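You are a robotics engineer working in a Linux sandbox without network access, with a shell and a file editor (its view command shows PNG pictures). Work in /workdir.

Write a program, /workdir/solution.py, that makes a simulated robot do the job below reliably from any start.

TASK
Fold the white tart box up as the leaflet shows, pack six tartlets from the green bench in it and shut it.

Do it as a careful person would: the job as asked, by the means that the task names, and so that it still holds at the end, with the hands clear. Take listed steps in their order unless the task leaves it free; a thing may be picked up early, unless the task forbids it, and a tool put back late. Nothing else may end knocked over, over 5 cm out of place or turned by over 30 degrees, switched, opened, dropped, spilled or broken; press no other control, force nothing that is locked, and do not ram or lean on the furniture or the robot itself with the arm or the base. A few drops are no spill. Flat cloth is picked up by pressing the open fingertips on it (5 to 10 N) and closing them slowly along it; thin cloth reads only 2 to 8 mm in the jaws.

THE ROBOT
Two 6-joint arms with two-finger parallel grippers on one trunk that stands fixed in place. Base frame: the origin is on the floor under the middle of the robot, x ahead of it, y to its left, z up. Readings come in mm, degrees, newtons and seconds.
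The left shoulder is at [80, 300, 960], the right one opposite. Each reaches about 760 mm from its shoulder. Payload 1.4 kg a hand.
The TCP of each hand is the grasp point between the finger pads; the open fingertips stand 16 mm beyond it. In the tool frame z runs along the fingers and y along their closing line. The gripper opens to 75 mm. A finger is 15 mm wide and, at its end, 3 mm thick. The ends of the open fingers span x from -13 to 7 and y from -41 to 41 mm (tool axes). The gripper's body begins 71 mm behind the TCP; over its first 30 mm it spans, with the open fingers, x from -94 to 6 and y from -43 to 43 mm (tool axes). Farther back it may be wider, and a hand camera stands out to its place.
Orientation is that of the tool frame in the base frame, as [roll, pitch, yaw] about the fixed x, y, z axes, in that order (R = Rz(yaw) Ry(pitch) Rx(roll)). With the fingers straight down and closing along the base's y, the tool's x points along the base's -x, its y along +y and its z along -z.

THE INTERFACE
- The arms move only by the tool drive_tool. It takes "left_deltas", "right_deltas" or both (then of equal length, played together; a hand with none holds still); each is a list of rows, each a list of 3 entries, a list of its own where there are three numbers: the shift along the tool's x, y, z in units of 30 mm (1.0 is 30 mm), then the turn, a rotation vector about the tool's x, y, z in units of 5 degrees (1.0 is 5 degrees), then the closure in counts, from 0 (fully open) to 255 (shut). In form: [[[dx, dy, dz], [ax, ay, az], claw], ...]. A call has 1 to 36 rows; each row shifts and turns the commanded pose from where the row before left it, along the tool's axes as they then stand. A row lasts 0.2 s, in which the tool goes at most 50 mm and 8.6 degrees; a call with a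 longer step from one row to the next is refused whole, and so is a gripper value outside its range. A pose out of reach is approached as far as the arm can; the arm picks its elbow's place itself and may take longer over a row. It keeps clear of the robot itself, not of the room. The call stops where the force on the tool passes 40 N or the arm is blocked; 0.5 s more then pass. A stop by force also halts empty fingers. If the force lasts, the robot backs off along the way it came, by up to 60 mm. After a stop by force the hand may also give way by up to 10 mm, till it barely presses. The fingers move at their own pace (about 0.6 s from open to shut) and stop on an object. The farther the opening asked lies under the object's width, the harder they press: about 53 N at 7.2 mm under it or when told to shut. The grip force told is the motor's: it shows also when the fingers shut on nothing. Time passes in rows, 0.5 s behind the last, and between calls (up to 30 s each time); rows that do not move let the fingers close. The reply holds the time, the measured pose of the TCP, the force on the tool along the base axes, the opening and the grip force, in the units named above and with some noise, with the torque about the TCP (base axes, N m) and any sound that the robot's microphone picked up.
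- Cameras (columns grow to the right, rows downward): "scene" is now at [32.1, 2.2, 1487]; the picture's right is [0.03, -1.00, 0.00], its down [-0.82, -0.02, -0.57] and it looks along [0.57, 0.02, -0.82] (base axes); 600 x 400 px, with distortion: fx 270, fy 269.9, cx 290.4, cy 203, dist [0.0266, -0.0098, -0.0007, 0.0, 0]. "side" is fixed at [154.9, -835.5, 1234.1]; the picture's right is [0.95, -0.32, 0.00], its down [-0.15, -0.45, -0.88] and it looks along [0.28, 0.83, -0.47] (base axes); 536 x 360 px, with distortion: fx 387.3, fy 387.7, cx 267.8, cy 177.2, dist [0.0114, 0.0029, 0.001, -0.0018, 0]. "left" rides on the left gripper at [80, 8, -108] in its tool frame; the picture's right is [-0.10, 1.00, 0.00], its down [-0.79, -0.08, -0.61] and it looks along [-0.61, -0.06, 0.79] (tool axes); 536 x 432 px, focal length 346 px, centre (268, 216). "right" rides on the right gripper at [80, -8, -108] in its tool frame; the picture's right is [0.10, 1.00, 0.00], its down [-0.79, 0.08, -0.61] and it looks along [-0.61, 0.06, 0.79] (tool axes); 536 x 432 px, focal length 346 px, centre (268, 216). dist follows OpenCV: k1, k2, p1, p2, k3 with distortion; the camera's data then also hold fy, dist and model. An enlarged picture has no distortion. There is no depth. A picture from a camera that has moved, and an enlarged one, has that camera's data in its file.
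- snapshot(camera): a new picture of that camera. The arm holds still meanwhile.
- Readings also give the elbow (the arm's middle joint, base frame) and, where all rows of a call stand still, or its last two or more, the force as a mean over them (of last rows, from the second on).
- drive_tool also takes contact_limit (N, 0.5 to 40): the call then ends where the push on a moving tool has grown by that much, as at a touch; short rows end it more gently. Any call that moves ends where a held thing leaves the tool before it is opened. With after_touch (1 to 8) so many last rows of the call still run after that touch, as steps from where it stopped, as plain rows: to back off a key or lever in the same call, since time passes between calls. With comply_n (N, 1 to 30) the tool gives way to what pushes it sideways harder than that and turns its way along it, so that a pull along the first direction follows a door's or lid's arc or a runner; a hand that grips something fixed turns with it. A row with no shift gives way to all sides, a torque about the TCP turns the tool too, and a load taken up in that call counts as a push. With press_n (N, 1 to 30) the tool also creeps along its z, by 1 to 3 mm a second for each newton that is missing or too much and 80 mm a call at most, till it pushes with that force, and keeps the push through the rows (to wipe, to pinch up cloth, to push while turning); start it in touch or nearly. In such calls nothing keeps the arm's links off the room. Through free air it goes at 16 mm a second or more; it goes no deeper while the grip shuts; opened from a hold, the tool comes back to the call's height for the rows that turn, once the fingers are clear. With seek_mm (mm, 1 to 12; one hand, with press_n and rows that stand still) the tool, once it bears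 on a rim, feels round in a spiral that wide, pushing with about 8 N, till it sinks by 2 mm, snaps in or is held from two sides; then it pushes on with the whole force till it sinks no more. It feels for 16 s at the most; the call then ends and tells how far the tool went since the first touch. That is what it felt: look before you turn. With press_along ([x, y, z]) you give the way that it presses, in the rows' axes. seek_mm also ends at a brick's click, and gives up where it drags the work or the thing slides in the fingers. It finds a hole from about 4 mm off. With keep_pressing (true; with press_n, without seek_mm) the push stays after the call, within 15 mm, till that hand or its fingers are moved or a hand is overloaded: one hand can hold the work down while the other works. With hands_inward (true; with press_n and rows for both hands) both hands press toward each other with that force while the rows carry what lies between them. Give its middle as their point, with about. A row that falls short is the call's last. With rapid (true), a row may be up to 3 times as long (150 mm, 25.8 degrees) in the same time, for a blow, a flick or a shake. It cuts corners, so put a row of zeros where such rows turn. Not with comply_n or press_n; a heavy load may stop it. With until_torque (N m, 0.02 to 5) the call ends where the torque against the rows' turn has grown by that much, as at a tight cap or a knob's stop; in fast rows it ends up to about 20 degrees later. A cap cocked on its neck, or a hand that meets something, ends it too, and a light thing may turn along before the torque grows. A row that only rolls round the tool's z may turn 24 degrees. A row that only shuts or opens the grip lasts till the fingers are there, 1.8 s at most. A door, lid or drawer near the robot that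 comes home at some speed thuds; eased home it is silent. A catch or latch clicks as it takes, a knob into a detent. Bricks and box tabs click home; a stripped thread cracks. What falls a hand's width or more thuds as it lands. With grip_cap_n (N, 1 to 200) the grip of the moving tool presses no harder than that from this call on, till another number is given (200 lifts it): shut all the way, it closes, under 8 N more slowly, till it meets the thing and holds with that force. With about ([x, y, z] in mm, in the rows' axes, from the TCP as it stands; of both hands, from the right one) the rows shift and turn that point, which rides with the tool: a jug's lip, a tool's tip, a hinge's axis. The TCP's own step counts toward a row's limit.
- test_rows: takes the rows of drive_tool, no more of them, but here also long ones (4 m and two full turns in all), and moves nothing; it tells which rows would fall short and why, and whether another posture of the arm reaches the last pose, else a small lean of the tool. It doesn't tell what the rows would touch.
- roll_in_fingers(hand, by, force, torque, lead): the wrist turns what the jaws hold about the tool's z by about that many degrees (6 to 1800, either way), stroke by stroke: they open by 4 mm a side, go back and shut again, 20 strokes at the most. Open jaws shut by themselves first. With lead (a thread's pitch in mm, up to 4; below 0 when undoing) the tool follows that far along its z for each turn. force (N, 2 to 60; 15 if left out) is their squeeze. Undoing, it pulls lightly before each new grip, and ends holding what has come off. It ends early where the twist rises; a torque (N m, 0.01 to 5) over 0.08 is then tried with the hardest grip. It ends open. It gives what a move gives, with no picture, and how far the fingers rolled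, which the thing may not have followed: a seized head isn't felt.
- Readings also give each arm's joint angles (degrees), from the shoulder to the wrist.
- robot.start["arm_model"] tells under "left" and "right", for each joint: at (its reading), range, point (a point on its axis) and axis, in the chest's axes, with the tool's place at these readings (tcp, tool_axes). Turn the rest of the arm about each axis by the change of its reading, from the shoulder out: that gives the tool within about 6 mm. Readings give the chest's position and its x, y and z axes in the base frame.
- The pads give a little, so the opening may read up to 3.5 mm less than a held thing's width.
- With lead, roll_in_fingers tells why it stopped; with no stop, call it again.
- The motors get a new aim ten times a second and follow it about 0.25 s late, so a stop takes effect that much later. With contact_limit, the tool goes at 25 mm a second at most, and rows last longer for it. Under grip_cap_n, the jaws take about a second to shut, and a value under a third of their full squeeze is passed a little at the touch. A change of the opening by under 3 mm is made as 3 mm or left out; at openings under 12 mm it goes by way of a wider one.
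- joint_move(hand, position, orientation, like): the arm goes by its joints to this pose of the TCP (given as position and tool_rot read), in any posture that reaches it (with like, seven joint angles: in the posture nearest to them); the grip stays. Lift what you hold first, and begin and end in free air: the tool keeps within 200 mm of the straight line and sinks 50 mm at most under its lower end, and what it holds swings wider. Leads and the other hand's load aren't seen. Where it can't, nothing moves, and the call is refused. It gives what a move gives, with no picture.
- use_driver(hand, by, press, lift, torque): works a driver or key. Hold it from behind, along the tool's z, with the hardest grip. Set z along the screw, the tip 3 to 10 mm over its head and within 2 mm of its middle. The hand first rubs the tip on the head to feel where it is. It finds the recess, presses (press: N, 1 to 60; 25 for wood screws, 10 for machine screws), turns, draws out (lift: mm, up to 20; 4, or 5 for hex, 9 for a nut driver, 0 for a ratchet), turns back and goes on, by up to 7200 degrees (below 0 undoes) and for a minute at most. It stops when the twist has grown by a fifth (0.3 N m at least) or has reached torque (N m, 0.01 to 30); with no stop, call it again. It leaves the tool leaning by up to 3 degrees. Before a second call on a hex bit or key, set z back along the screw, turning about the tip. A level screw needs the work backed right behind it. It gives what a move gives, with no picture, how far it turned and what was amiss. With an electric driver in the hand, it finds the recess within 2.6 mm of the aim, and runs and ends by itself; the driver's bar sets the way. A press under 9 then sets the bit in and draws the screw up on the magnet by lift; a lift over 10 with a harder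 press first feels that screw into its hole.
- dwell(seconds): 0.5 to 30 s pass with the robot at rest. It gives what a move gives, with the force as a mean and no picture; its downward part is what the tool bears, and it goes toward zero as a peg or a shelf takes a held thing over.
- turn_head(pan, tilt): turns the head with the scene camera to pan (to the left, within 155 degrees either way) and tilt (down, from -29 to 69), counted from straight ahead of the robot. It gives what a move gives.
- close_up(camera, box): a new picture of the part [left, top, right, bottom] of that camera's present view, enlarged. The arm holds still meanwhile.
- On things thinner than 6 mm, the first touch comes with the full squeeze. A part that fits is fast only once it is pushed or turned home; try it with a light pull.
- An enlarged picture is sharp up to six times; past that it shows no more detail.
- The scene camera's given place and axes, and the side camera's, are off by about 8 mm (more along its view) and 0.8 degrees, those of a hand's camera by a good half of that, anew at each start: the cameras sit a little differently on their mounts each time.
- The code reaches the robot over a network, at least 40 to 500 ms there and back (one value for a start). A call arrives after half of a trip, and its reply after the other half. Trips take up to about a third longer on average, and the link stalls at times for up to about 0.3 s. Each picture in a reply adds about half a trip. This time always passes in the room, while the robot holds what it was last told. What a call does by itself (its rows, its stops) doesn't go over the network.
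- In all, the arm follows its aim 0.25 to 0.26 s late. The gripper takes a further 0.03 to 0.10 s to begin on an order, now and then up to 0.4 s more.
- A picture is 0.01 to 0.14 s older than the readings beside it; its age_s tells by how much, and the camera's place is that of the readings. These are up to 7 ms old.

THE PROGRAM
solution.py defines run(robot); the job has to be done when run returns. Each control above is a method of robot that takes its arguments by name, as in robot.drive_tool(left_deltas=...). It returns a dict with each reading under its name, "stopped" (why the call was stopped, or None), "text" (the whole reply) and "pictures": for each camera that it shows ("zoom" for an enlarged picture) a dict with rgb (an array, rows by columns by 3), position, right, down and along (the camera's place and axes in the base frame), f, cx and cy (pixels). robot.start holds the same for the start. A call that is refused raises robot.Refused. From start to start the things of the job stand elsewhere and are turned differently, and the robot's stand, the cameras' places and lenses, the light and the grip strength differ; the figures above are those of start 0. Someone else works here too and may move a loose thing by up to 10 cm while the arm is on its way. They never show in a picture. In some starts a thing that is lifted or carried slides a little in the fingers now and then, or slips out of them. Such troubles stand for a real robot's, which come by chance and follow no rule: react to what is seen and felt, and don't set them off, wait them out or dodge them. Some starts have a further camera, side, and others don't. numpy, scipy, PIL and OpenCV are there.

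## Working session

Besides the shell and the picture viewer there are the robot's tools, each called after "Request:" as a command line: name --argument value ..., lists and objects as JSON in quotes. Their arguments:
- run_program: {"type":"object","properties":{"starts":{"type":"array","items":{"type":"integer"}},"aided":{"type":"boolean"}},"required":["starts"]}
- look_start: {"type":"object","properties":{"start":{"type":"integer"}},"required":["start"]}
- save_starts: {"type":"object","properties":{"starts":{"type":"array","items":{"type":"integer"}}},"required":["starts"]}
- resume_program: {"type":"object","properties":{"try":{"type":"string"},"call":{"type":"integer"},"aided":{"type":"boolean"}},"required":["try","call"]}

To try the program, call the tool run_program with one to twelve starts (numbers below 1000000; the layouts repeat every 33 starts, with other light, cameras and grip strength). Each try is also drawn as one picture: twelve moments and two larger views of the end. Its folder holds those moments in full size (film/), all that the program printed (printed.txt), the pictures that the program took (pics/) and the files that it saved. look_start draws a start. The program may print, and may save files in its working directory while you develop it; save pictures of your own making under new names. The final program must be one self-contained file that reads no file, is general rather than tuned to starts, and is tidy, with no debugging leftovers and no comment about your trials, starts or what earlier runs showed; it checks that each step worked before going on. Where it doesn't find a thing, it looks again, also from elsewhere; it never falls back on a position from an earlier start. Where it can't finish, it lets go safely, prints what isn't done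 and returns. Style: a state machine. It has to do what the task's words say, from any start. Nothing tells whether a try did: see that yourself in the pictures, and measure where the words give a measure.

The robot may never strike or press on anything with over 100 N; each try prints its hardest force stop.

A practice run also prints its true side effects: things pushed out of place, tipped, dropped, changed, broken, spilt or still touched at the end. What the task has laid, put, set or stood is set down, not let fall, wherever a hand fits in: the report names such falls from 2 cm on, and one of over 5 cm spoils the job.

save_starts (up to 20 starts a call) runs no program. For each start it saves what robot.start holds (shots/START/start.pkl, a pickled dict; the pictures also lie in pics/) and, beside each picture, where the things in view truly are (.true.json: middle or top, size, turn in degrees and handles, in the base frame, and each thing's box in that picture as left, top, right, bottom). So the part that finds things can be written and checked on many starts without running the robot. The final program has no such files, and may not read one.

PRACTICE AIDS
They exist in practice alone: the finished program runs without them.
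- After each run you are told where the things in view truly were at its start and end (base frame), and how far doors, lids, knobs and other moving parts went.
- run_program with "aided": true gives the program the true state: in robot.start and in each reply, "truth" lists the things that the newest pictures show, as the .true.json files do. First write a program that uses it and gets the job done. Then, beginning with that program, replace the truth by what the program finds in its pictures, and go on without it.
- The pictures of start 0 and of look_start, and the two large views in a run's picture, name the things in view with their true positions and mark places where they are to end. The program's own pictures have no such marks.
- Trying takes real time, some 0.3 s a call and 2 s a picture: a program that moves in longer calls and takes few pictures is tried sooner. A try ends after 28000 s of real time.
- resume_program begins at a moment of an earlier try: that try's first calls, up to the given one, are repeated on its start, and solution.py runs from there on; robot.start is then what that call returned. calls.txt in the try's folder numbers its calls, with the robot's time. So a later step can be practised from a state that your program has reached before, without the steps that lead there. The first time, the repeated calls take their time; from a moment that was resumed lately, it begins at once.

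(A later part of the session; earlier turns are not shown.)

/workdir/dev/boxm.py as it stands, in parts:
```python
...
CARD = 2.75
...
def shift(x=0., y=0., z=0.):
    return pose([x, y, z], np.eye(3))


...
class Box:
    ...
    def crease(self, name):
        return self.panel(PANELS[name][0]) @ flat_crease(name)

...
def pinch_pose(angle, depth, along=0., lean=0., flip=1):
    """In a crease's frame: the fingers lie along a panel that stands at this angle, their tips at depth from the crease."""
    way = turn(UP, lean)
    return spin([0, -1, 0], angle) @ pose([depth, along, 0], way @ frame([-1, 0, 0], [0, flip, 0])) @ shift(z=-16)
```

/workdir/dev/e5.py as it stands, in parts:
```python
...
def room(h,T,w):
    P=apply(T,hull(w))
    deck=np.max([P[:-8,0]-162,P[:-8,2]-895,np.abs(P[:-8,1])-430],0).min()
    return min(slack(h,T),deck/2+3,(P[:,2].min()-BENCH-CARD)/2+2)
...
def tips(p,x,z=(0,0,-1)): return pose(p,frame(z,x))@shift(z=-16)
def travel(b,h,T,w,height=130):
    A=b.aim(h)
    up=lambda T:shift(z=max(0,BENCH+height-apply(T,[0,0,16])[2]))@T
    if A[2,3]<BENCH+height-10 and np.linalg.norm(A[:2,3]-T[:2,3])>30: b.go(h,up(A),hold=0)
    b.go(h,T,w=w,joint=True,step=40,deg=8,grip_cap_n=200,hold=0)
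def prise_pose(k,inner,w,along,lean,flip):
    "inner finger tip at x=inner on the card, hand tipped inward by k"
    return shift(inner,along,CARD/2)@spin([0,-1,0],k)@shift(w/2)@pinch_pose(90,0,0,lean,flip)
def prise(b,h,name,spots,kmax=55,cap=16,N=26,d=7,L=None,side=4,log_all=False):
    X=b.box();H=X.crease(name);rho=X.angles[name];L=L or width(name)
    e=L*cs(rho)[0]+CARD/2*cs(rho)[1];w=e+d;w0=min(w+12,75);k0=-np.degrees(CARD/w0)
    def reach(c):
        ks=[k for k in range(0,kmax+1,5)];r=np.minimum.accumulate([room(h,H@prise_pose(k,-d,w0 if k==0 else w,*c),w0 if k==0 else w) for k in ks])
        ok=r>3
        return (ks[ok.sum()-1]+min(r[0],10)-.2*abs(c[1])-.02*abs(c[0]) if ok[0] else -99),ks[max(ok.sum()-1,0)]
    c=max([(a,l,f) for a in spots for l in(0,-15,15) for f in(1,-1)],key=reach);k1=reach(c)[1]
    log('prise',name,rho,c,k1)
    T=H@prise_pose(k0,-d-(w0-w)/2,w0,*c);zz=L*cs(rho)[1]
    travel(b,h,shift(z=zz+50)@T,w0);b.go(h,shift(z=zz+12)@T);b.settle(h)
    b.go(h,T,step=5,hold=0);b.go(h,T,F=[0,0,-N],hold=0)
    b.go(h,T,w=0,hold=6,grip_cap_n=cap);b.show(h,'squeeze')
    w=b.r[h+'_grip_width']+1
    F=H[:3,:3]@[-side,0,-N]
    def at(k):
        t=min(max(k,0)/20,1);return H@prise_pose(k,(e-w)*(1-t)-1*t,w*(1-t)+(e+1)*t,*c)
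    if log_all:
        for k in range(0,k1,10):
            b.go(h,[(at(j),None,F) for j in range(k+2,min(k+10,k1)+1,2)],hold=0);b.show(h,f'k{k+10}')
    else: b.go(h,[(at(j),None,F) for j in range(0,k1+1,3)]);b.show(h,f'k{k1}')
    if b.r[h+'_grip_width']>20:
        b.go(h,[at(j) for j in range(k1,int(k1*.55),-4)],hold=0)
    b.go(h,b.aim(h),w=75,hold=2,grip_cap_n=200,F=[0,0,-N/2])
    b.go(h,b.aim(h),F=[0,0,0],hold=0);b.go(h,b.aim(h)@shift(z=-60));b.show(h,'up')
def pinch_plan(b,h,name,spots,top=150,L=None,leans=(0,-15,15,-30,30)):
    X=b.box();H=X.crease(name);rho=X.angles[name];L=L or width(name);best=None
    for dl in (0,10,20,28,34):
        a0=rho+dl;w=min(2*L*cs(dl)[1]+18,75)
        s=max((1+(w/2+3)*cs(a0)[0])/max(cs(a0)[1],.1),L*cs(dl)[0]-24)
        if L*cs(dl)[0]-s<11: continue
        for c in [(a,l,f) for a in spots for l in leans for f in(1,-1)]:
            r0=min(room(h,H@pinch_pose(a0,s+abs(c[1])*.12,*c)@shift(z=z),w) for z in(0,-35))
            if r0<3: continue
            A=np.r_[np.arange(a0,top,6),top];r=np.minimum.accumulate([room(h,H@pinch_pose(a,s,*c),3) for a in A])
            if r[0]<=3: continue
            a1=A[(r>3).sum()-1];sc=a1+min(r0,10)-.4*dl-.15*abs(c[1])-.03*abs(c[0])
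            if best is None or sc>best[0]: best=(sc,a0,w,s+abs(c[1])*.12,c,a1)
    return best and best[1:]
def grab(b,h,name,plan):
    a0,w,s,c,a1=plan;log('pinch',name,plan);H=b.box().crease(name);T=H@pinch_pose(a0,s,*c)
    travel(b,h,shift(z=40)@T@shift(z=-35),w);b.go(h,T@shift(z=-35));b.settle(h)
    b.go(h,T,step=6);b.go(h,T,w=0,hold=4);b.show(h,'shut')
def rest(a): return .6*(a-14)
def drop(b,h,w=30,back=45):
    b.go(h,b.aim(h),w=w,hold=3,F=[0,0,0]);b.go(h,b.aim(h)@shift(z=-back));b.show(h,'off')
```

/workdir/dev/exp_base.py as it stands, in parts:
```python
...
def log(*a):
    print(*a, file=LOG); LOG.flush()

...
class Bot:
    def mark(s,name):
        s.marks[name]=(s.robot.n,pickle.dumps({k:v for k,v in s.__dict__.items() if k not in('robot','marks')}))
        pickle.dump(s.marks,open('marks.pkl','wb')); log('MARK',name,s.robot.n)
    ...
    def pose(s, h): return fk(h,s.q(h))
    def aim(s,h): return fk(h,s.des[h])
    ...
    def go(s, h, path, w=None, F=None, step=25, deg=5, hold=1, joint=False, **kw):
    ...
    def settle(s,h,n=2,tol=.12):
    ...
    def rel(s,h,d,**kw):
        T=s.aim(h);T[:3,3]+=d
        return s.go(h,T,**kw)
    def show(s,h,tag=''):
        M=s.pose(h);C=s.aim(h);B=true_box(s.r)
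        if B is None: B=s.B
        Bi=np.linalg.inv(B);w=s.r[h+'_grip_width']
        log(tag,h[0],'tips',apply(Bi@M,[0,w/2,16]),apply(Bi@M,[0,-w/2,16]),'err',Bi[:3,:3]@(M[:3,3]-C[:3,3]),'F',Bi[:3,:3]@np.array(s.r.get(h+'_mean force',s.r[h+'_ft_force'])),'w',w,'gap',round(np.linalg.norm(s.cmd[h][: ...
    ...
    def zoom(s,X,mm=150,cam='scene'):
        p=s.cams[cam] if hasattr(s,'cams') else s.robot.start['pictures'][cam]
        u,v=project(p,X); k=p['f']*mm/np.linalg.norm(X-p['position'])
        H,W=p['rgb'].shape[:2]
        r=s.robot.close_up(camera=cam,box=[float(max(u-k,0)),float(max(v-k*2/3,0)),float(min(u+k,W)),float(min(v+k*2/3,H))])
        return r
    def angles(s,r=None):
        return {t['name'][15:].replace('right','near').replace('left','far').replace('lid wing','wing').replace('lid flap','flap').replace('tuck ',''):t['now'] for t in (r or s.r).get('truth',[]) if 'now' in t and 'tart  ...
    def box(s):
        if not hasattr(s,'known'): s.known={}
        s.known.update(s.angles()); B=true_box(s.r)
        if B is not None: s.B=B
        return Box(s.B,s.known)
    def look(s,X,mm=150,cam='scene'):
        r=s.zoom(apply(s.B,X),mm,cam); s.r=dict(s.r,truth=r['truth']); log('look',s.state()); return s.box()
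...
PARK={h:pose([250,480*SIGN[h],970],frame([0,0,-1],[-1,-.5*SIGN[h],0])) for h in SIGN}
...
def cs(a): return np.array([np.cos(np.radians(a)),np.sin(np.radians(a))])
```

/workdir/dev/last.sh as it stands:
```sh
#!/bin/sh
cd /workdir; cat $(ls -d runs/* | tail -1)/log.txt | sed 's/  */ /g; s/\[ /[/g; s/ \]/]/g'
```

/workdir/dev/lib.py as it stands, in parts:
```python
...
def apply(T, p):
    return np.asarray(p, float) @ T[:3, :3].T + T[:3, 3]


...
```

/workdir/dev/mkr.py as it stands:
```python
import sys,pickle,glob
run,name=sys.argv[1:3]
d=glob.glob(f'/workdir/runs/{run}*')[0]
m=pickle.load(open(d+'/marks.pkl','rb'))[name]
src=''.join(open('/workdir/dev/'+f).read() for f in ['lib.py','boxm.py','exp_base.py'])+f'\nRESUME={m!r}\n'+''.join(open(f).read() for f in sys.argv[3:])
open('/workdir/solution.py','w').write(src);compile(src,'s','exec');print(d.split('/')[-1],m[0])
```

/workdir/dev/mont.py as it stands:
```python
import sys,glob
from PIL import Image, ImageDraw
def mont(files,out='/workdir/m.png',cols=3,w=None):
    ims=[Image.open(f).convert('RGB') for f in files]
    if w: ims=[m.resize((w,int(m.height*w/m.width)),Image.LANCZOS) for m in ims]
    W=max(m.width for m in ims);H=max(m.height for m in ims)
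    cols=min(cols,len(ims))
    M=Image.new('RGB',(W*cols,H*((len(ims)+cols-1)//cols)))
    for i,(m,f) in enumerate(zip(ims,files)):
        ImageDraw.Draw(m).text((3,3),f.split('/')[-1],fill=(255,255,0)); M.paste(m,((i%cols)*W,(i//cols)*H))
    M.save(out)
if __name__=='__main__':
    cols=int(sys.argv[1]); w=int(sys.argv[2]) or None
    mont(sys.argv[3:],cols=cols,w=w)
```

```bash
cd /workdir; dev/last.sh
```

```text
look box[361.0, -186.0, 752.0] y-179 t0 ns=85 nbe=-11 nfe=-11
--- 16 0 12
above r tips [-161.1 1.6 12.8] [-91.3 1.3 15.3] err [-1.9 1.4 0.6] F [-3.2 -0.8 -3.5] w 69.9 gap 18 box[361.0, -186.0, 752.0] y-179 t0 
touch r tips [-158.8 2.2 -1.1] [-88.9 1.9 1.8] err [0.4 2. 2.] F [-2.8 -1.5 6.5] w 69.9 gap 19 box[361.0, -186.0, 752.0] y-179 t0 
press r tips [-157.4 3.5 -4.3] [-87.9 3.6 -1.2] err [1.5 3.4 -1.1] F [-1.2 -1.2 21.4] w 69.6 gap 72 box[361.0, -186.0, 752.0] y-179 t0 
squeeze r tips [-153.2 3.5 -4.1] [-88.4 3.6 -1.3] err [1.4 3.5 -1.1] F [-2.5 -1.2 20.9] w 64.8 gap 72 box[363.0, -186.0, 751.0] y-179 t0 
k9 r tips [-150.2 1.2 10.2] [-87.4 1.3 0.] err [-0.4 1.4 0.3] F [-8.1 -0.1 11.9] w 63.6 gap 64 box[362.0, -186.0, 751.0] y-179 t0 fs=16
--- 16 -1.5 12
above r tips [-159.6 -1. 10.] [-90.1 -0.7 14.5] err [-0.6 -0.9 -0.2] F [9.1 1.8 0.7] w 69.6 gap 5 box[362.0, -186.0, 751.0] y-179 t0 fs=3
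touch r tips [-157.2 -0.7 -0.9] [-88.1 -0.4 3.6] err [1.6 -0.6 3.9] F [-0.5 1.2 7.9] w 69.2 gap 19 box[362.0, -186.0, 751.0] y-179 t0 fs=3
press r tips [-156.5 0.6 -4.4] [-87.5 0.8 0.4] err [2.2 0.5 0.5] F [4.3 2.2 21.4] w 69.2 gap 70 box[362.0, -186.0, 751.0] y-179 t0 fs=3
squeeze r tips [-152.6 1.8 -4.2] [-98.7 1.6 -1.4] err [-2.2 0.6 -0.2] F [2.8 2.2 21.4] w 54.0 gap 72 box[363.0, -185.0, 751.0] y-179 t0 fs=3
k9 r tips [-150.5 2.3 8.8] [-97.9 2.1 0.2] err [-0.4 1.3 0.5] F [-7.2 0.3 12.9] w 53.3 gap 65 box[363.0, -185.0, 751.0] y-179 t0 fs=14
--- 10 -1.5 10
above r tips [-156.3 -0.1 7.9] [-86.9 0. 13.1] err [2.5 -0. -2.] F [0.4 0.5 1.5] w 69.6 gap 16 box[362.0, -185.0, 752.0] y-179 t0 fs=3
touch r tips [-158.8 -1. -1.1] [-89.3 -0.6 3.6] err [0.2 -0.8 3.8] F [-4.3 0.8 6.7] w 69.6 gap 20 box[362.0, -185.0, 752.0] y-179 t0 fs=3
press r tips [-158.1 0.3 -2.8] [-89.1 0.6 1.8] err [0.6 0.4 2.] F [-1.3 0.6 16.3] w 69.2 gap 52 box[362.0, -185.0, 752.0] y-179 t0 fs=3
squeeze r tips [-152.6 0.2 -2.8] [-101.6 0.5 -0.2] err [-3.6 0.2 1.1] F [-1.1 1.2 15.2] w 51.1 gap 53 box[363.0, -185.0, 751.0] y-179 t0 fs=3
k9 r tips [-146.7 1.9 7.6] [-105.4 1.7 1.2] err [1.1 1.8 0.7] F [-3.2 1. 7.9] w 41.8 gap 36 box[361.0, -185.0, 751.0] y-179 t0 fs=2
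--- 22 -1.5 14
above r tips [-157.5 1. 7.9] [-87.7 0.7 12.9] err [1.5 0.9 -2.1] F [-1.9 0. -5.] w 69.9 gap 23 box[363.0, -185.0, 752.0] y-179 t0 
touch r tips [-159.5 1.1 -1.] [-90. 0.6 3.6] err [-0.5 0.9 3.8] F [-0.8 -0.3 6.1] w 69.6 gap 19 box[363.0, -185.0, 752.0] y-179 t0 
press r tips [-156.1 2.7 -6.6] [-87.1 2.2 -1.5] err [2.5 2.4 -1.5] F [0.5 0.2 27.1] w 69.2 gap 89 box[363.0, -185.0, 752.0] y-179 t0 
squeeze r tips [-151.1 2.5 -6.5] [-97.2 2. -3.4] err [-1.8 2.3 -2.4] F [1.2 0.4 25.7] w 54.0 gap 91 box[365.0, -185.0, 751.0] y-179 t0 
k9 r tips [-147. 0.9 6.4] [-94.4 0.8 -2.1] err [2.1 0.9 -1.9] F [-8.4 0.4 19.] w 53.3 gap 89 box[365.0, -185.0, 751.0] y-179 t0 fs=15
--- 16 -3 12
above r tips [-161.1 -2.3 8.1] [-91.5 -2. 14.3] err [-2.1 -2.1 -0.4] F [12. 1.8 1.9] w 69.9 gap 8 box[364.0, -185.0, 751.0] y-180 t0 fs=4
touch r tips [-158. -2. -1.1] [-88.8 -1.7 5.5] err [0.7 -1.8 5.7] F [-0.7 0.6 8.3] w 69.6 gap 21 box[364.0, -185.0, 751.0] y-180 t0 fs=4
press r tips [-157.2 -0.3 -4.3] [-88.4 -0. 2.2] err [1.3 -0.3 2.4] F [1.3 1.3 22.7] w 69.2 gap 72 box[364.0, -185.0, 751.0] y-180 t0 fs=4
squeeze r tips [-153.1 0.6 -4.1] [-107.3 0.8 -1.4] err [-7.5 -0.4 0.7] F [-0.9 0.8 21.3] w 45.9 gap 75 box[366.0, -184.0, 752.0] y-180 t0 
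k9 r tips [-151. 1.1 7.2] [-105.7 1.2 0.1] err [-1.5 0.2 0.3] F [-8.4 0. 13.5] w 45.9 gap 67 box[366.0, -184.0, 751.0] y-180 t0 fs=13
```

```bash
cd /workdir; python3 - <<'E'
s=open('/workdir/dev/e5.py').read()
s=s.replace("kmax=55,cap=16,N=26,d=7,L=None,side=4","kmax=55,cap=13,N=18,d=8,L=None,side=2")
s=s.replace("w0=min(w+12,75);k0=-np.degrees(CARD/w0)","w0=min(w+14,75);k0=-np.degrees(CARD/w0)-.7")
s=s.replace("    b.go(h,T,step=5,hold=0);b.go(h,T,F=[0,0,-N],hold=0)\n    b.go(h,T,w=0,hold=6,grip_cap_n=cap)","    T=shift(z=-3)@T;b.go(h,[T,(T,None,[0,0,-N])],step=5)\n    b.go(h,T,w=0,hold=6,grip_cap_n=cap)")
s=s.replace("return H@prise_pose(k,(e-w)*(1-t)-1*t,w*(1-t)+(e+1)*t,*c)","return shift(z=-3)@H@prise_pose(k,(e-w)*(1-t)-1*t,w*(1-t)+(e+1)*t,*c)")
s=s.replace("    w=b.r[h+'_grip_width']+1\n","    w=b.r[h+'_grip_width']+1\n    if w<25: raise SystemExit\n")
s=s.replace("for dl in (0,10,20,28,34)","for dl in (0,10,20,28)").replace("if L*cs(dl)[0]-s<11","if L*cs(dl)[0]-s<16").replace("L*cs(dl)[0]-24","L*cs(dl)[0]-22")
s=s.replace("best=(sc,a0,w,s+abs(c[1])*.12,c,a1)","best=(sc,float(a0),float(w),float(s+abs(c[1])*.12),c,float(a1),float(L*(1-cs(dl)[0])))")
s=s.replace("a0,w,s,c,a1=plan;log","a0,w,s,c,a1,ds=plan;log").replace("b.go(h,T,step=6);b.go(h,T,w=0,hold=4);b.show(h,'shut')","b.go(h,T,step=6);b.go(h,(H@pinch_pose(a0,s+ds,*c),0),hold=2,step=ds/7+.01);b.show(h,'shut');return a0,s+ds,c,a1")
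s+='''
def fold(b,h,name,spots,top=145,**kw):
    for i in range(4):
        plan=pinch_plan(b,h,name,spots,top,**kw)
        if plan: break
        prise(b,h,name,spots)
    a0,s,c,a1=grab(b,h,name,plan);H=b.box().crease(name)
    b.go(h,[H@pinch_pose(a,s,*c) for a in np.linspace(a0,a1,20)],F=[0,0,-4]);b.show(h,'top')
    b.go(h,[H@pinch_pose(a,s,*c) for a in np.linspace(a1,rest(a1),14)],F=[0,0,0]);drop(b,h)
def hold_down(b,h,at,z,x,N=14,w=75):
    T=tips(at,x,z);log('hold room',room(h,T,w))
    travel(b,h,shift(z=50)@T,w);b.go(h,shift(z=12)@T);b.settle(h);T=shift(z=-3)@T
    b.go(h,[T,(T,None,[0,0,-N])],step=5);b.show(h,'hold')
def unhold(b,h):
    b.go(h,b.aim(h),F=[0,0,0],hold=0);b.rel(h,[0,0,70])
def ear_pose(X,name,a,s,flip,deep=17):
    H=X.crease(name);up=np.sign(H[2,1])
    return H@pinch_pose(a,s,up*(46.7-deep),90*up,flip)
def ear(b,h,name,top=160,s=32):
    X=b.box();a0=X.angles[name];A=np.linspace(a0,top,24)
    rooms={f:min(room(h,ear_pose(X,name,a,s,f),20) for a in A) for f in(1,-1)};f=max(rooms,key=rooms.get);log(name,a0,rooms)
    T=ear_pose(X,name,a0,s,f)
    travel(b,h,T@shift(z=-60),26);b.go(h,T@shift(z=-28));b.settle(h);b.go(h,T,step=6);b.go(h,T,w=0,hold=3);b.show(h,'shut')
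    X.angles[name.split()[0]+' side']=88
    for part in np.array_split(A,3):
        b.go(h,[ear_pose(X,name,a,s,f) for a in part],deg=7);b.show(h,f'{part[-1]:.0f}')
    b.go(h,[ear_pose(X,name,a,s,f) for a in np.linspace(top,rest(top),10)],deg=8);drop(b,h,26,50)
'''
open('/workdir/dev/e5.py','w').write(s)
E
cat > dev/x.py <<'E'
def run(robot):
    b=Bot(robot); h='right'
    b.look([-130,0,0],80)
    fold(b,h,'far side',(-40,0,40));b.mark('far')
    b.go(h,PARK[h],joint=True);X=b.look([0,-110,0],130)
    hold_down(b,'left',apply(X.place,[0,-165,CARD]),X.place[:3,:3]@[0,.7,-.7],[0,0,1]);b.mark('held')
    ear(b,h,'far front ear');b.mark('ear1')
    ear(b,h,'near front ear');b.mark('ear2')
    b.go(h,PARK[h],joint=True);unhold(b,'left');b.go('left',PARK['left'],joint=True)
    X=b.look([0,-60,0],170);b.zoom(apply(X.place,[0,-60,20]),170,'side');b.mark('ears')
E
python3 dev/mkr.py 016 near dev/e5.py dev/x.py
```

```text
016_start0 32
```

Request:
resume_program --try "016_start0" --call 32 --aided true

```text
start 0: the program ran to its end; ended at 185 s after 42 calls; force stops 1, the hardest at 40 N; side effects: none; picture: runs/018_start0/film.png
truly, at the start (base frame, mm): white tart box middle [441.0, -94.0, 751.0], turned 165.0 degrees; tartlet middle [388.0, 171.0, 760.0], turned -89.0 degrees; white tart box inside top [441.0, -96.0, 753.0], turned 165.0 degrees; tartlet middle [389.0, 295.0, 760.0], turned -41.0 degrees; tartlet middle [580.0, 150.0, 760.0], turned 87.0 degrees; tartlet middle [463.0, 152.0, 760.0], turned -25.0 degrees; tartlet middle [619.0, 256.0, 760.0], turned 123.0 degrees; tartlet middle [482.0, 294.0, 760.0], turned 22.0 degrees; white tart box right side middle [317.0, -60.0, 751.0], turned to 0.0 degrees (shut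 90.0, open 0.0); white tart box right back ear middle [290.0, -160.0, 751.0], turned to 0.0 degrees (shut 90.0, open 0.0); white tart box right front ear middle [345.0, 41.0, 751.0], turned to -0.0 degrees (shut 90.0, open 0.0); white tart box back wall middle [414.0, -194.0, 751.0], turned to -0.0 degrees (shut 90.0, open 0.0); white tart box right lid wing middle [273.0, -261.0, 751.0], turned to 0.0 degrees (shut 90.0, open 0.0); white tart box front wall middle [468.0, 6.0, 751.0], turned to -0.0 degrees (shut 90.0, open 0.0); white tart box wall top middle [476.0, 33.0, 751.0], turned to -0.0 degrees (shut 90.0, open 0.0); white tart box inner wall middle [483.0, 59.0, 751.0], turned to -0.0 degrees (shut 90.0, open 0.0)
truly, at the end (base frame, mm): white tart box middle [356.0, -184.0, 751.0], turned 179.0 degrees; tartlet middle [388.0, 171.0, 760.0], turned -89.0 degrees; white tart box inside top [356.0, -186.0, 753.0], turned 179.0 degrees; tartlet middle [389.0, 295.0, 760.0], turned -41.0 degrees; tartlet middle [580.0, 150.0, 760.0], turned 87.0 degrees; tartlet middle [463.0, 152.0, 760.0], turned -25.0 degrees; tartlet middle [619.0, 256.0, 760.0], turned 123.0 degrees; tartlet middle [482.0, 294.0, 760.0], turned 22.0 degrees; white tart box left side middle [485.0, -186.0, 755.0], turned to 8.4 degrees (shut 90.0, open 0.0); white tart box left back ear middle [483.0, -289.0, 755.0], turned to 0.4 degrees (shut 90.0, open 0.0); white tart box left front ear middle [486.0, -81.0, 755.0], turned to 0.3 degrees (shut 90.0, open 0.0); white tart box back wall middle [355.0, -288.0, 752.0], turned to 0.0 degrees (shut 90.0, open 0.0); white tart box front wall middle [358.0, -80.0, 752.0], turned to 0.1 degrees (shut 90.0, open 0.0); white tart box wall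 top middle [358.0, -52.0, 752.0], turned to -0.0 degrees (shut 90.0, open 0.0); white tart box inner wall middle [359.0, -25.0, 752.0], turned to -0.0 degrees (shut 90.0, open 0.0); white tart box left lid wing middle [471.0, -391.0, 752.0], turned to 0.2 degrees (shut 90.0, open 0.0)
truly, parts that move: white tart box right side turns from 90 (shut) to 0 (open) degrees: 0 at the start, 0 to 85.4 on the way, 84.6 at the end; white tart box right back ear turns from 90 (shut) to 0 (open) degrees: 0 at the start, -11.2 to 0 on the way, -11.2 at the end; white tart box right front ear turns from 90 (shut) to 0 (open) degrees: -0 at the start, -11 to -0 on the way, -11 at the end; white tart box back wall turns from 90 (shut) to 0 (open) degrees: -0 at the start, -0.2 to 0.1 on the way, 0 at the end; white tart box right lid wing turns from 90 (shut) to 0 (open) degrees: 0 at the start, 0 to 0.2 on the way, 0.2 at the end; white tart box front wall turns from 90 (shut) to 0 (open) degrees: -0 at the start, -0 to 0.2 on the way, 0.1 at the end; white tart box wall top turns from 90 (shut) to 0 (open) degrees: -0 at the start, -0 to -0 on the way, -0 at the end; white tart box inner wall turns from 90 (shut) to 0 (open) degrees: -0 at the start, -0 to -0 on the way, -0 at the end
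```

```bash
cd /workdir; dev/last.sh
```

```text
look box[361.0, -186.0, 752.0] y-179 t0 ns=85 nbe=-11 nfe=-11
prise far side 0.0 (0, 0, 1) 55
squeeze r tips [-153. 3.6 -4.7] [-92.8 3.6 -1.8] err [-0.1 3.6 -1.2] F [-0.9 -0. 22.8] w 60.3 gap 78 box[362.0, -186.0, 751.0] y-179 t0 
k55 r tips [-87.3 5.3 -8.4] [-87.3 5.3 -8.4] err [32.5 5.3 -26.6] F [6.3 4.4 28.8] w 0.0 gap 142 box[357.0, -186.0, 751.0] y-179 t0 ns=85
up r tips [-88. 3.4 86.9] [-44.8 3.4 26.1] err [0.2 1.5 1.3] F [-3.8 2.4 -7.7] w 74.7 gap 4 box[363.0, -184.0, 752.0] y-179 t0 ns=85
prise far side 0.0 (0, 0, 1) 55
squeeze r tips [-151.9 0. -4.8] [-91.3 0.9 -1.8] err [0.2 1.5 -1.2] F [-1.2 2. 23.1] w 60.7 gap 77 box[365.0, -183.0, 751.0] y-180 t0 
k55 r tips [-87.6 3.7 -8.6] [-87.6 3.7 -8.6] err [29.3 5.7 -27.] F [5.2 4.2 27.1] w 0.0 gap 145 box[362.0, -184.0, 751.0] y-180 t0 fs=8 ns=85
up r tips [-85.9 1.5 88.2] [-42.7 2. 27.2] err [-1.6 0.9 2.5] F [-4.4 0.2 -7.3] w 74.7 gap 6 box[369.0, -182.0, 752.0] y-180 t0 fs=8 ns=85
prise far side 7.5 (0, 0, 1) 55
squeeze r tips [-152.5 1.8 -4.5] [-92.6 1.8 -1.7] err [-0.8 0.7 -1.] F [0.4 1.5 23.1] w 59.9 gap 81 box[371.0, -181.0, 751.0] y180 t0 fs=8
k55 r tips [-94.3 3.7 -8.9] [-94.3 3.7 -8.9] err [28.6 5.5 -27.2] F [4.8 3.2 25.6] w 0.0 gap 147 box[362.0, -184.0, 751.0] y180 t0 fs=9 ns=85
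up r tips [-96. 2.3 89.5] [-52.8 2.3 28.5] err [-2.8 2.3 3.9] F [-4.6 1.3 -7.] w 74.7 gap 7 box[366.0, -182.0, 752.0] y180 t0 fs=9 ns=85
prise far side 9.3 (0, 0, 1) 55
squeeze r tips [-150.4 1.3 -5.9] [-90.8 2.3 -2.8] err [-0.1 4. -2.3] F [-2.6 -0.6 22.5] w 59.6 gap 78 box[369.0, -182.0, 751.0] y179 t0 fs=9
STOPPED stopped in row 15 (right hand): the force on the tool passed its limit at 40 N (the readings are from after the stop); the commanded pose is now the measured one
stop r tips [-133. 0.2 19.9] [-108.8 0.3 3.6] err [0. 0. 0.] F [3.6 1.5 0.5] w 29.2 gap 0 box[356.0, -184.0, 752.0] y179 t0 fs=8
```

```bash
cd /workdir; cat > dev/x.py <<'E'
def run(robot):
    b=Bot(robot); h='right'; name='far side'; b.strict=False
    b.look([-130,0,0],80)
    for N,cap,d in ((18,13,8),(18,22,2)):
        X=b.box();H=X.crease(name);c=(0,0,1);rho=X.angles[name];e=48.6*cs(rho)[0];w=e+d;w0=w+14
        T=H@prise_pose(-np.degrees(CARD/w0)-.5,-d-7,w0,*c);log('---',N,cap,d,rho)
        travel(b,h,shift(z=40)@T,w0);b.go(h,shift(z=20)@T);b.settle(h)
        T=shift(z=-3)@T
        b.go(h,[T,(T,None,[0,0,-N])],step=5)
        b.go(h,T,w=0,hold=6,grip_cap_n=cap);b.show(h,'squeeze')
        w=b.r[h+'_grip_width']
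        for k in range(0,57,4):
            b.go(h,shift(z=-3)@H@prise_pose(k,e-w,w,*c),hold=0)
            M=np.linalg.inv(b.box().crease(name))@b.pose(h);wi=b.r[h+'_grip_width'];t=sorted([apply(M,[0,g*wi/2,16])[[0,2]].tolist() for g in(1,-1)])
            log(k,'th',b.box().angles[name],'w',wi,'g',b.r[h+'_gripper_force'],'tips',np.array(t).ravel(),'F',H[:3,:3].T@b.r[h+'_ft_force'],'box',b.B[0,3])
            if k in(12,24): b.zoom(apply(b.B,[-130,0,10]),60,'side')
            if wi<30: break
        b.go(h,b.aim(h),F=[0,0,0],hold=0);b.go(h,b.aim(h),w=75,hold=2,grip_cap_n=200);b.go(h,b.aim(h)@shift(z=-50))
E
python3 dev/mkr.py 016 near dev/e5.py dev/x.py
```

```text
016_start0 32
```

Request:
resume_program --try "016_start0" --call 32 --aided true

```text
start 0: the program ran to its end; ended at 144 s after 43 calls; force stops 0; side effects: none; picture: runs/019_start0/film.png
truly, at the start (base frame, mm): white tart box middle [441.0, -94.0, 751.0], turned 165.0 degrees; tartlet middle [388.0, 171.0, 760.0], turned -89.0 degrees; white tart box inside top [441.0, -96.0, 753.0], turned 165.0 degrees; tartlet middle [389.0, 295.0, 760.0], turned -41.0 degrees; tartlet middle [580.0, 150.0, 760.0], turned 87.0 degrees; tartlet middle [463.0, 152.0, 760.0], turned -25.0 degrees; tartlet middle [619.0, 256.0, 760.0], turned 123.0 degrees; tartlet middle [482.0, 294.0, 760.0], turned 22.0 degrees; white tart box right side middle [317.0, -60.0, 751.0], turned to 0.0 degrees (shut 90.0, open 0.0); white tart box right back ear middle [290.0, -160.0, 751.0], turned to 0.0 degrees (shut 90.0, open 0.0); white tart box right front ear middle [345.0, 41.0, 751.0], turned to -0.0 degrees (shut 90.0, open 0.0); white tart box back wall middle [414.0, -194.0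, 751.0], turned to -0.0 degrees (shut 90.0, open 0.0); white tart box right lid wing middle [273.0, -261.0, 751.0], turned to 0.0 degrees (shut 90.0, open 0.0); white tart box front wall middle [468.0, 6.0, 751.0], turned to -0.0 degrees (shut 90.0, open 0.0); white tart box wall top middle [476.0, 33.0, 751.0], turned to -0.0 degrees (shut 90.0, open 0.0); white tart box inner wall middle [483.0, 59.0, 751.0], turned to -0.0 degrees (shut 90.0, open 0.0)
truly, at the end (base frame, mm): white tart box middle [358.0, -184.0, 752.0], turned -179.0 degrees; tartlet middle [388.0, 171.0, 760.0], turned -89.0 degrees; white tart box inside top [358.0, -185.0, 753.0], turned -179.0 degrees; tartlet middle [389.0, 295.0, 760.0], turned -41.0 degrees; tartlet middle [580.0, 150.0, 760.0], turned 87.0 degrees; tartlet middle [463.0, 152.0, 760.0], turned -25.0 degrees; tartlet middle [619.0, 256.0, 760.0], turned 123.0 degrees; tartlet middle [482.0, 294.0, 760.0], turned 22.0 degrees; white tart box left side middle [485.0, -182.0, 762.0], turned to 26.0 degrees (shut 90.0, open 0.0); white tart box left back ear middle [485.0, -286.0, 762.0], turned to 0.4 degrees (shut 90.0, open 0.0); white tart box left front ear middle [483.0, -77.0, 762.0], turned to 0.3 degrees (shut 90.0, open 0.0); white tart box back wall middle [360.0, -288.0, 752.0], turned to -0.0 degrees (shut 90.0, open 0.0); white tart box front wall middle [357.0, -80.0, 752.0], turned to 0.1 degrees (shut 90.0, open 0.0); white tart box wall top middle [357.0, -52.0, 752.0], turned to -0.0 degrees (shut 90.0, open 0.0); white tart box right side middle [252.0, -185.0, 776.0], turned to 84.8 degrees (shut 90.0, open 0.0); white tart box inner wall middle [357.0, -25.0, 752.0], turned to -0.0 degrees (shut 90.0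, open 0.0)
truly, parts that move: white tart box right side turns from 90 (shut) to 0 (open) degrees: 0 at the start, 0 to 85.4 on the way, 84.8 at the end; white tart box right back ear turns from 90 (shut) to 0 (open) degrees: 0 at the start, -11.2 to 0 on the way, -11.2 at the end; white tart box right front ear turns from 90 (shut) to 0 (open) degrees: -0 at the start, -11 to -0 on the way, -11 at the end; white tart box back wall turns from 90 (shut) to 0 (open) degrees: -0 at the start, -0.2 to 0.1 on the way, -0 at the end; white tart box right lid wing turns from 90 (shut) to 0 (open) degrees: 0 at the start, 0 to 0.2 on the way, 0.2 at the end; white tart box front wall turns from 90 (shut) to 0 (open) degrees: -0 at the start, -0 to 0.2 on the way, 0.1 at the end; white tart box wall top turns from 90 (shut) to 0 (open) degrees: -0 at the start, -0 to -0 on the way, -0 at the end; white tart box inner wall turns from 90 (shut) to 0 (open) degrees: -0 at the start, -0 to -0 on the way, -0 at the end
```

```bash
cd /workdir; dev/last.sh; python3 dev/mont.py 2 600 $(ls runs/019_start0/pics/*zoom.png | tail -4)
```

```text
look box[361.0, -186.0, 752.0] y-179 t0 ns=85 nbe=-11 nfe=-11
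--- 18 13 8 0.0
squeeze r tips [-152.5 0.5 -4.5] [-89. 0.9 -1.7] err [1.1 0.7 -1.2] F [-0. 0.8 23.4] w 63.6 gap 77 box[363.0, -186.0, 751.0] y-179 t0 
0 th 4.4 w 63.3 g 8.0 tips [-14.9 -1.8 48.4 -0.9] F [7.5 -0.2 14.6] box 363.0
4 th 9.5 w 62.9 g 13.9 tips [-16.3 -2.3 46.4 2.4] F [7.9 -0.4 14.3] box 363.0
8 th 13.9 w 62.5 g 12.2 tips [-17.7 -2.4 44.3 5.6] F [7.7 0.5 13.4] box 363.0
12 th 19.2 w 62.2 g 10.3 tips [-18.3 -2.7 42.6 9.6] F [7.5 0.1 14.7] box 363.0
16 th 24.5 w 61.8 g 7.5 tips [-18.9 -2.6 40.7 13.7] F [9.3 -0.6 13.7] box 363.0
20 th 5.5 w 44.0 g 0.0 tips [-14.6 -2.9 27.1 11.] F [5.3 -1. 13.2] box 361.0
24 th 5.5 w 25.9 g 0.1 tips [-14. -2.9 10.1 6.4] F [5.9 0.1 13.6] box 362.0
--- 18 22 2 5.5
squeeze r tips [-152.5 0.1 -4.4] [-97.5 0.1 -1.6] err [0.7 -0. -1.1] F [-0. 1.3 23.1] w 55.1 gap 78 box[362.0, -186.0, 751.0] y-179 t0 fs=7
0 th 12.8 w 46.2 g 15.2 tips [1.9 -1.2 48. -0.] F [8.3 -0.1 14.5] box 360.0
4 th 16.5 w 45.1 g 20.8 tips [1.2 -1.4 46.1 2.4] F [8.6 -0.4 14.5] box 360.0
8 th 20.3 w 45.1 g 21.0 tips [-0.5 -2.1 44.1 4.6] F [7.2 0.4 12.3] box 360.0
12 th 23.8 w 45.1 g 20.8 tips [-1.3 -2.5 42.9 6.8] F [9. 0.7 13.1] box 360.0
16 th 28.1 w 42.9 g 21.2 tips [1.1 -1.7 42.3 10.] F [8.4 1.1 12.8] box 357.0
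20 th 31.5 w 42.9 g 20.7 tips [0.4 -1.7 41. 12.4] F [8.3 -0. 12.7] box 357.0
24 th 35.8 w 41.1 g 18.4 tips [1.5 -0.6 39.3 15.7] F [6.8 0.1 13.9] box 355.0
28 th 39.4 w 41.1 g 17.6 tips [0.9 -0.6 37.6 17.9] F [7.1 0.4 15.2] box 355.0
STOPPED stopped in row 1 (right hand): the arm was blocked (hand on something outside); the commanded pose is now the measured one
32 th 44.0 w 39.2 g 9.0 tips [8.1 6.1 41.4 26.9] F [0.2 -0.7 2.3] box 355.0
36 th 50.4 w 33.7 g 11.9 tips [10.2 10.5 37.3 30.5] F [1.2 -2.3 7.9] box 358.0
40 th 56.8 w 28.9 g 17.1 tips [11.2 15. 32.9 34.1] F [-1. -2.1 10.8] box 360.0
```

View /workdir/m.png

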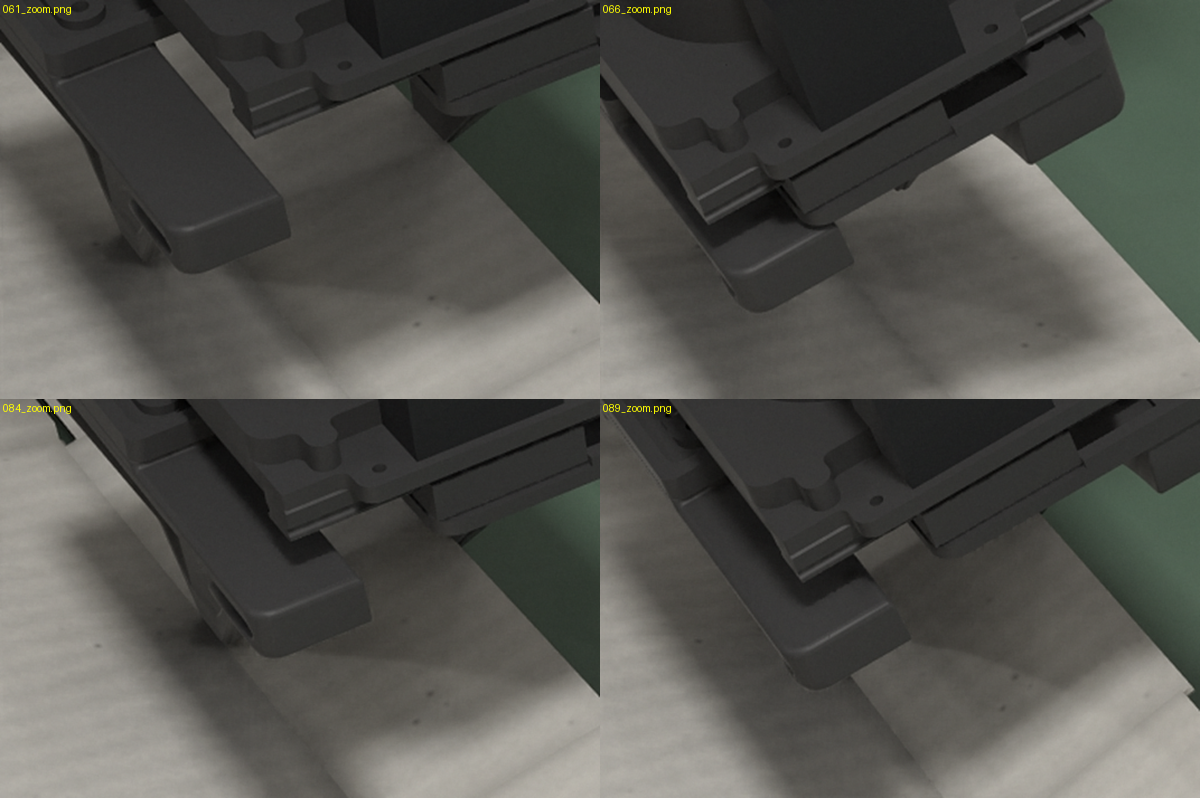

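```bash
cd /workdir; ls dev runs
```

```text
dev:
ba.py
boxm.py
cal.py
cal2.py
e1.py
e2.py
e3.py
e4.py
e5.py
exp_base.py
fitflat.py
fits.pkl
kin.py
last.sh
lib.py
mk.sh
mkr.py
mont.py
rect.npy
rect.py
t.py
x.py

runs:
002_start0
003_start0
004_start0
005_start0
005_start1
005_start7
006_start0
007_start0
008_start0
009_start0
010_start0
011_start0
012_start0
013_start0
014_start0
015_start0
016_start0
017_start0
018_start0
019_start0
```

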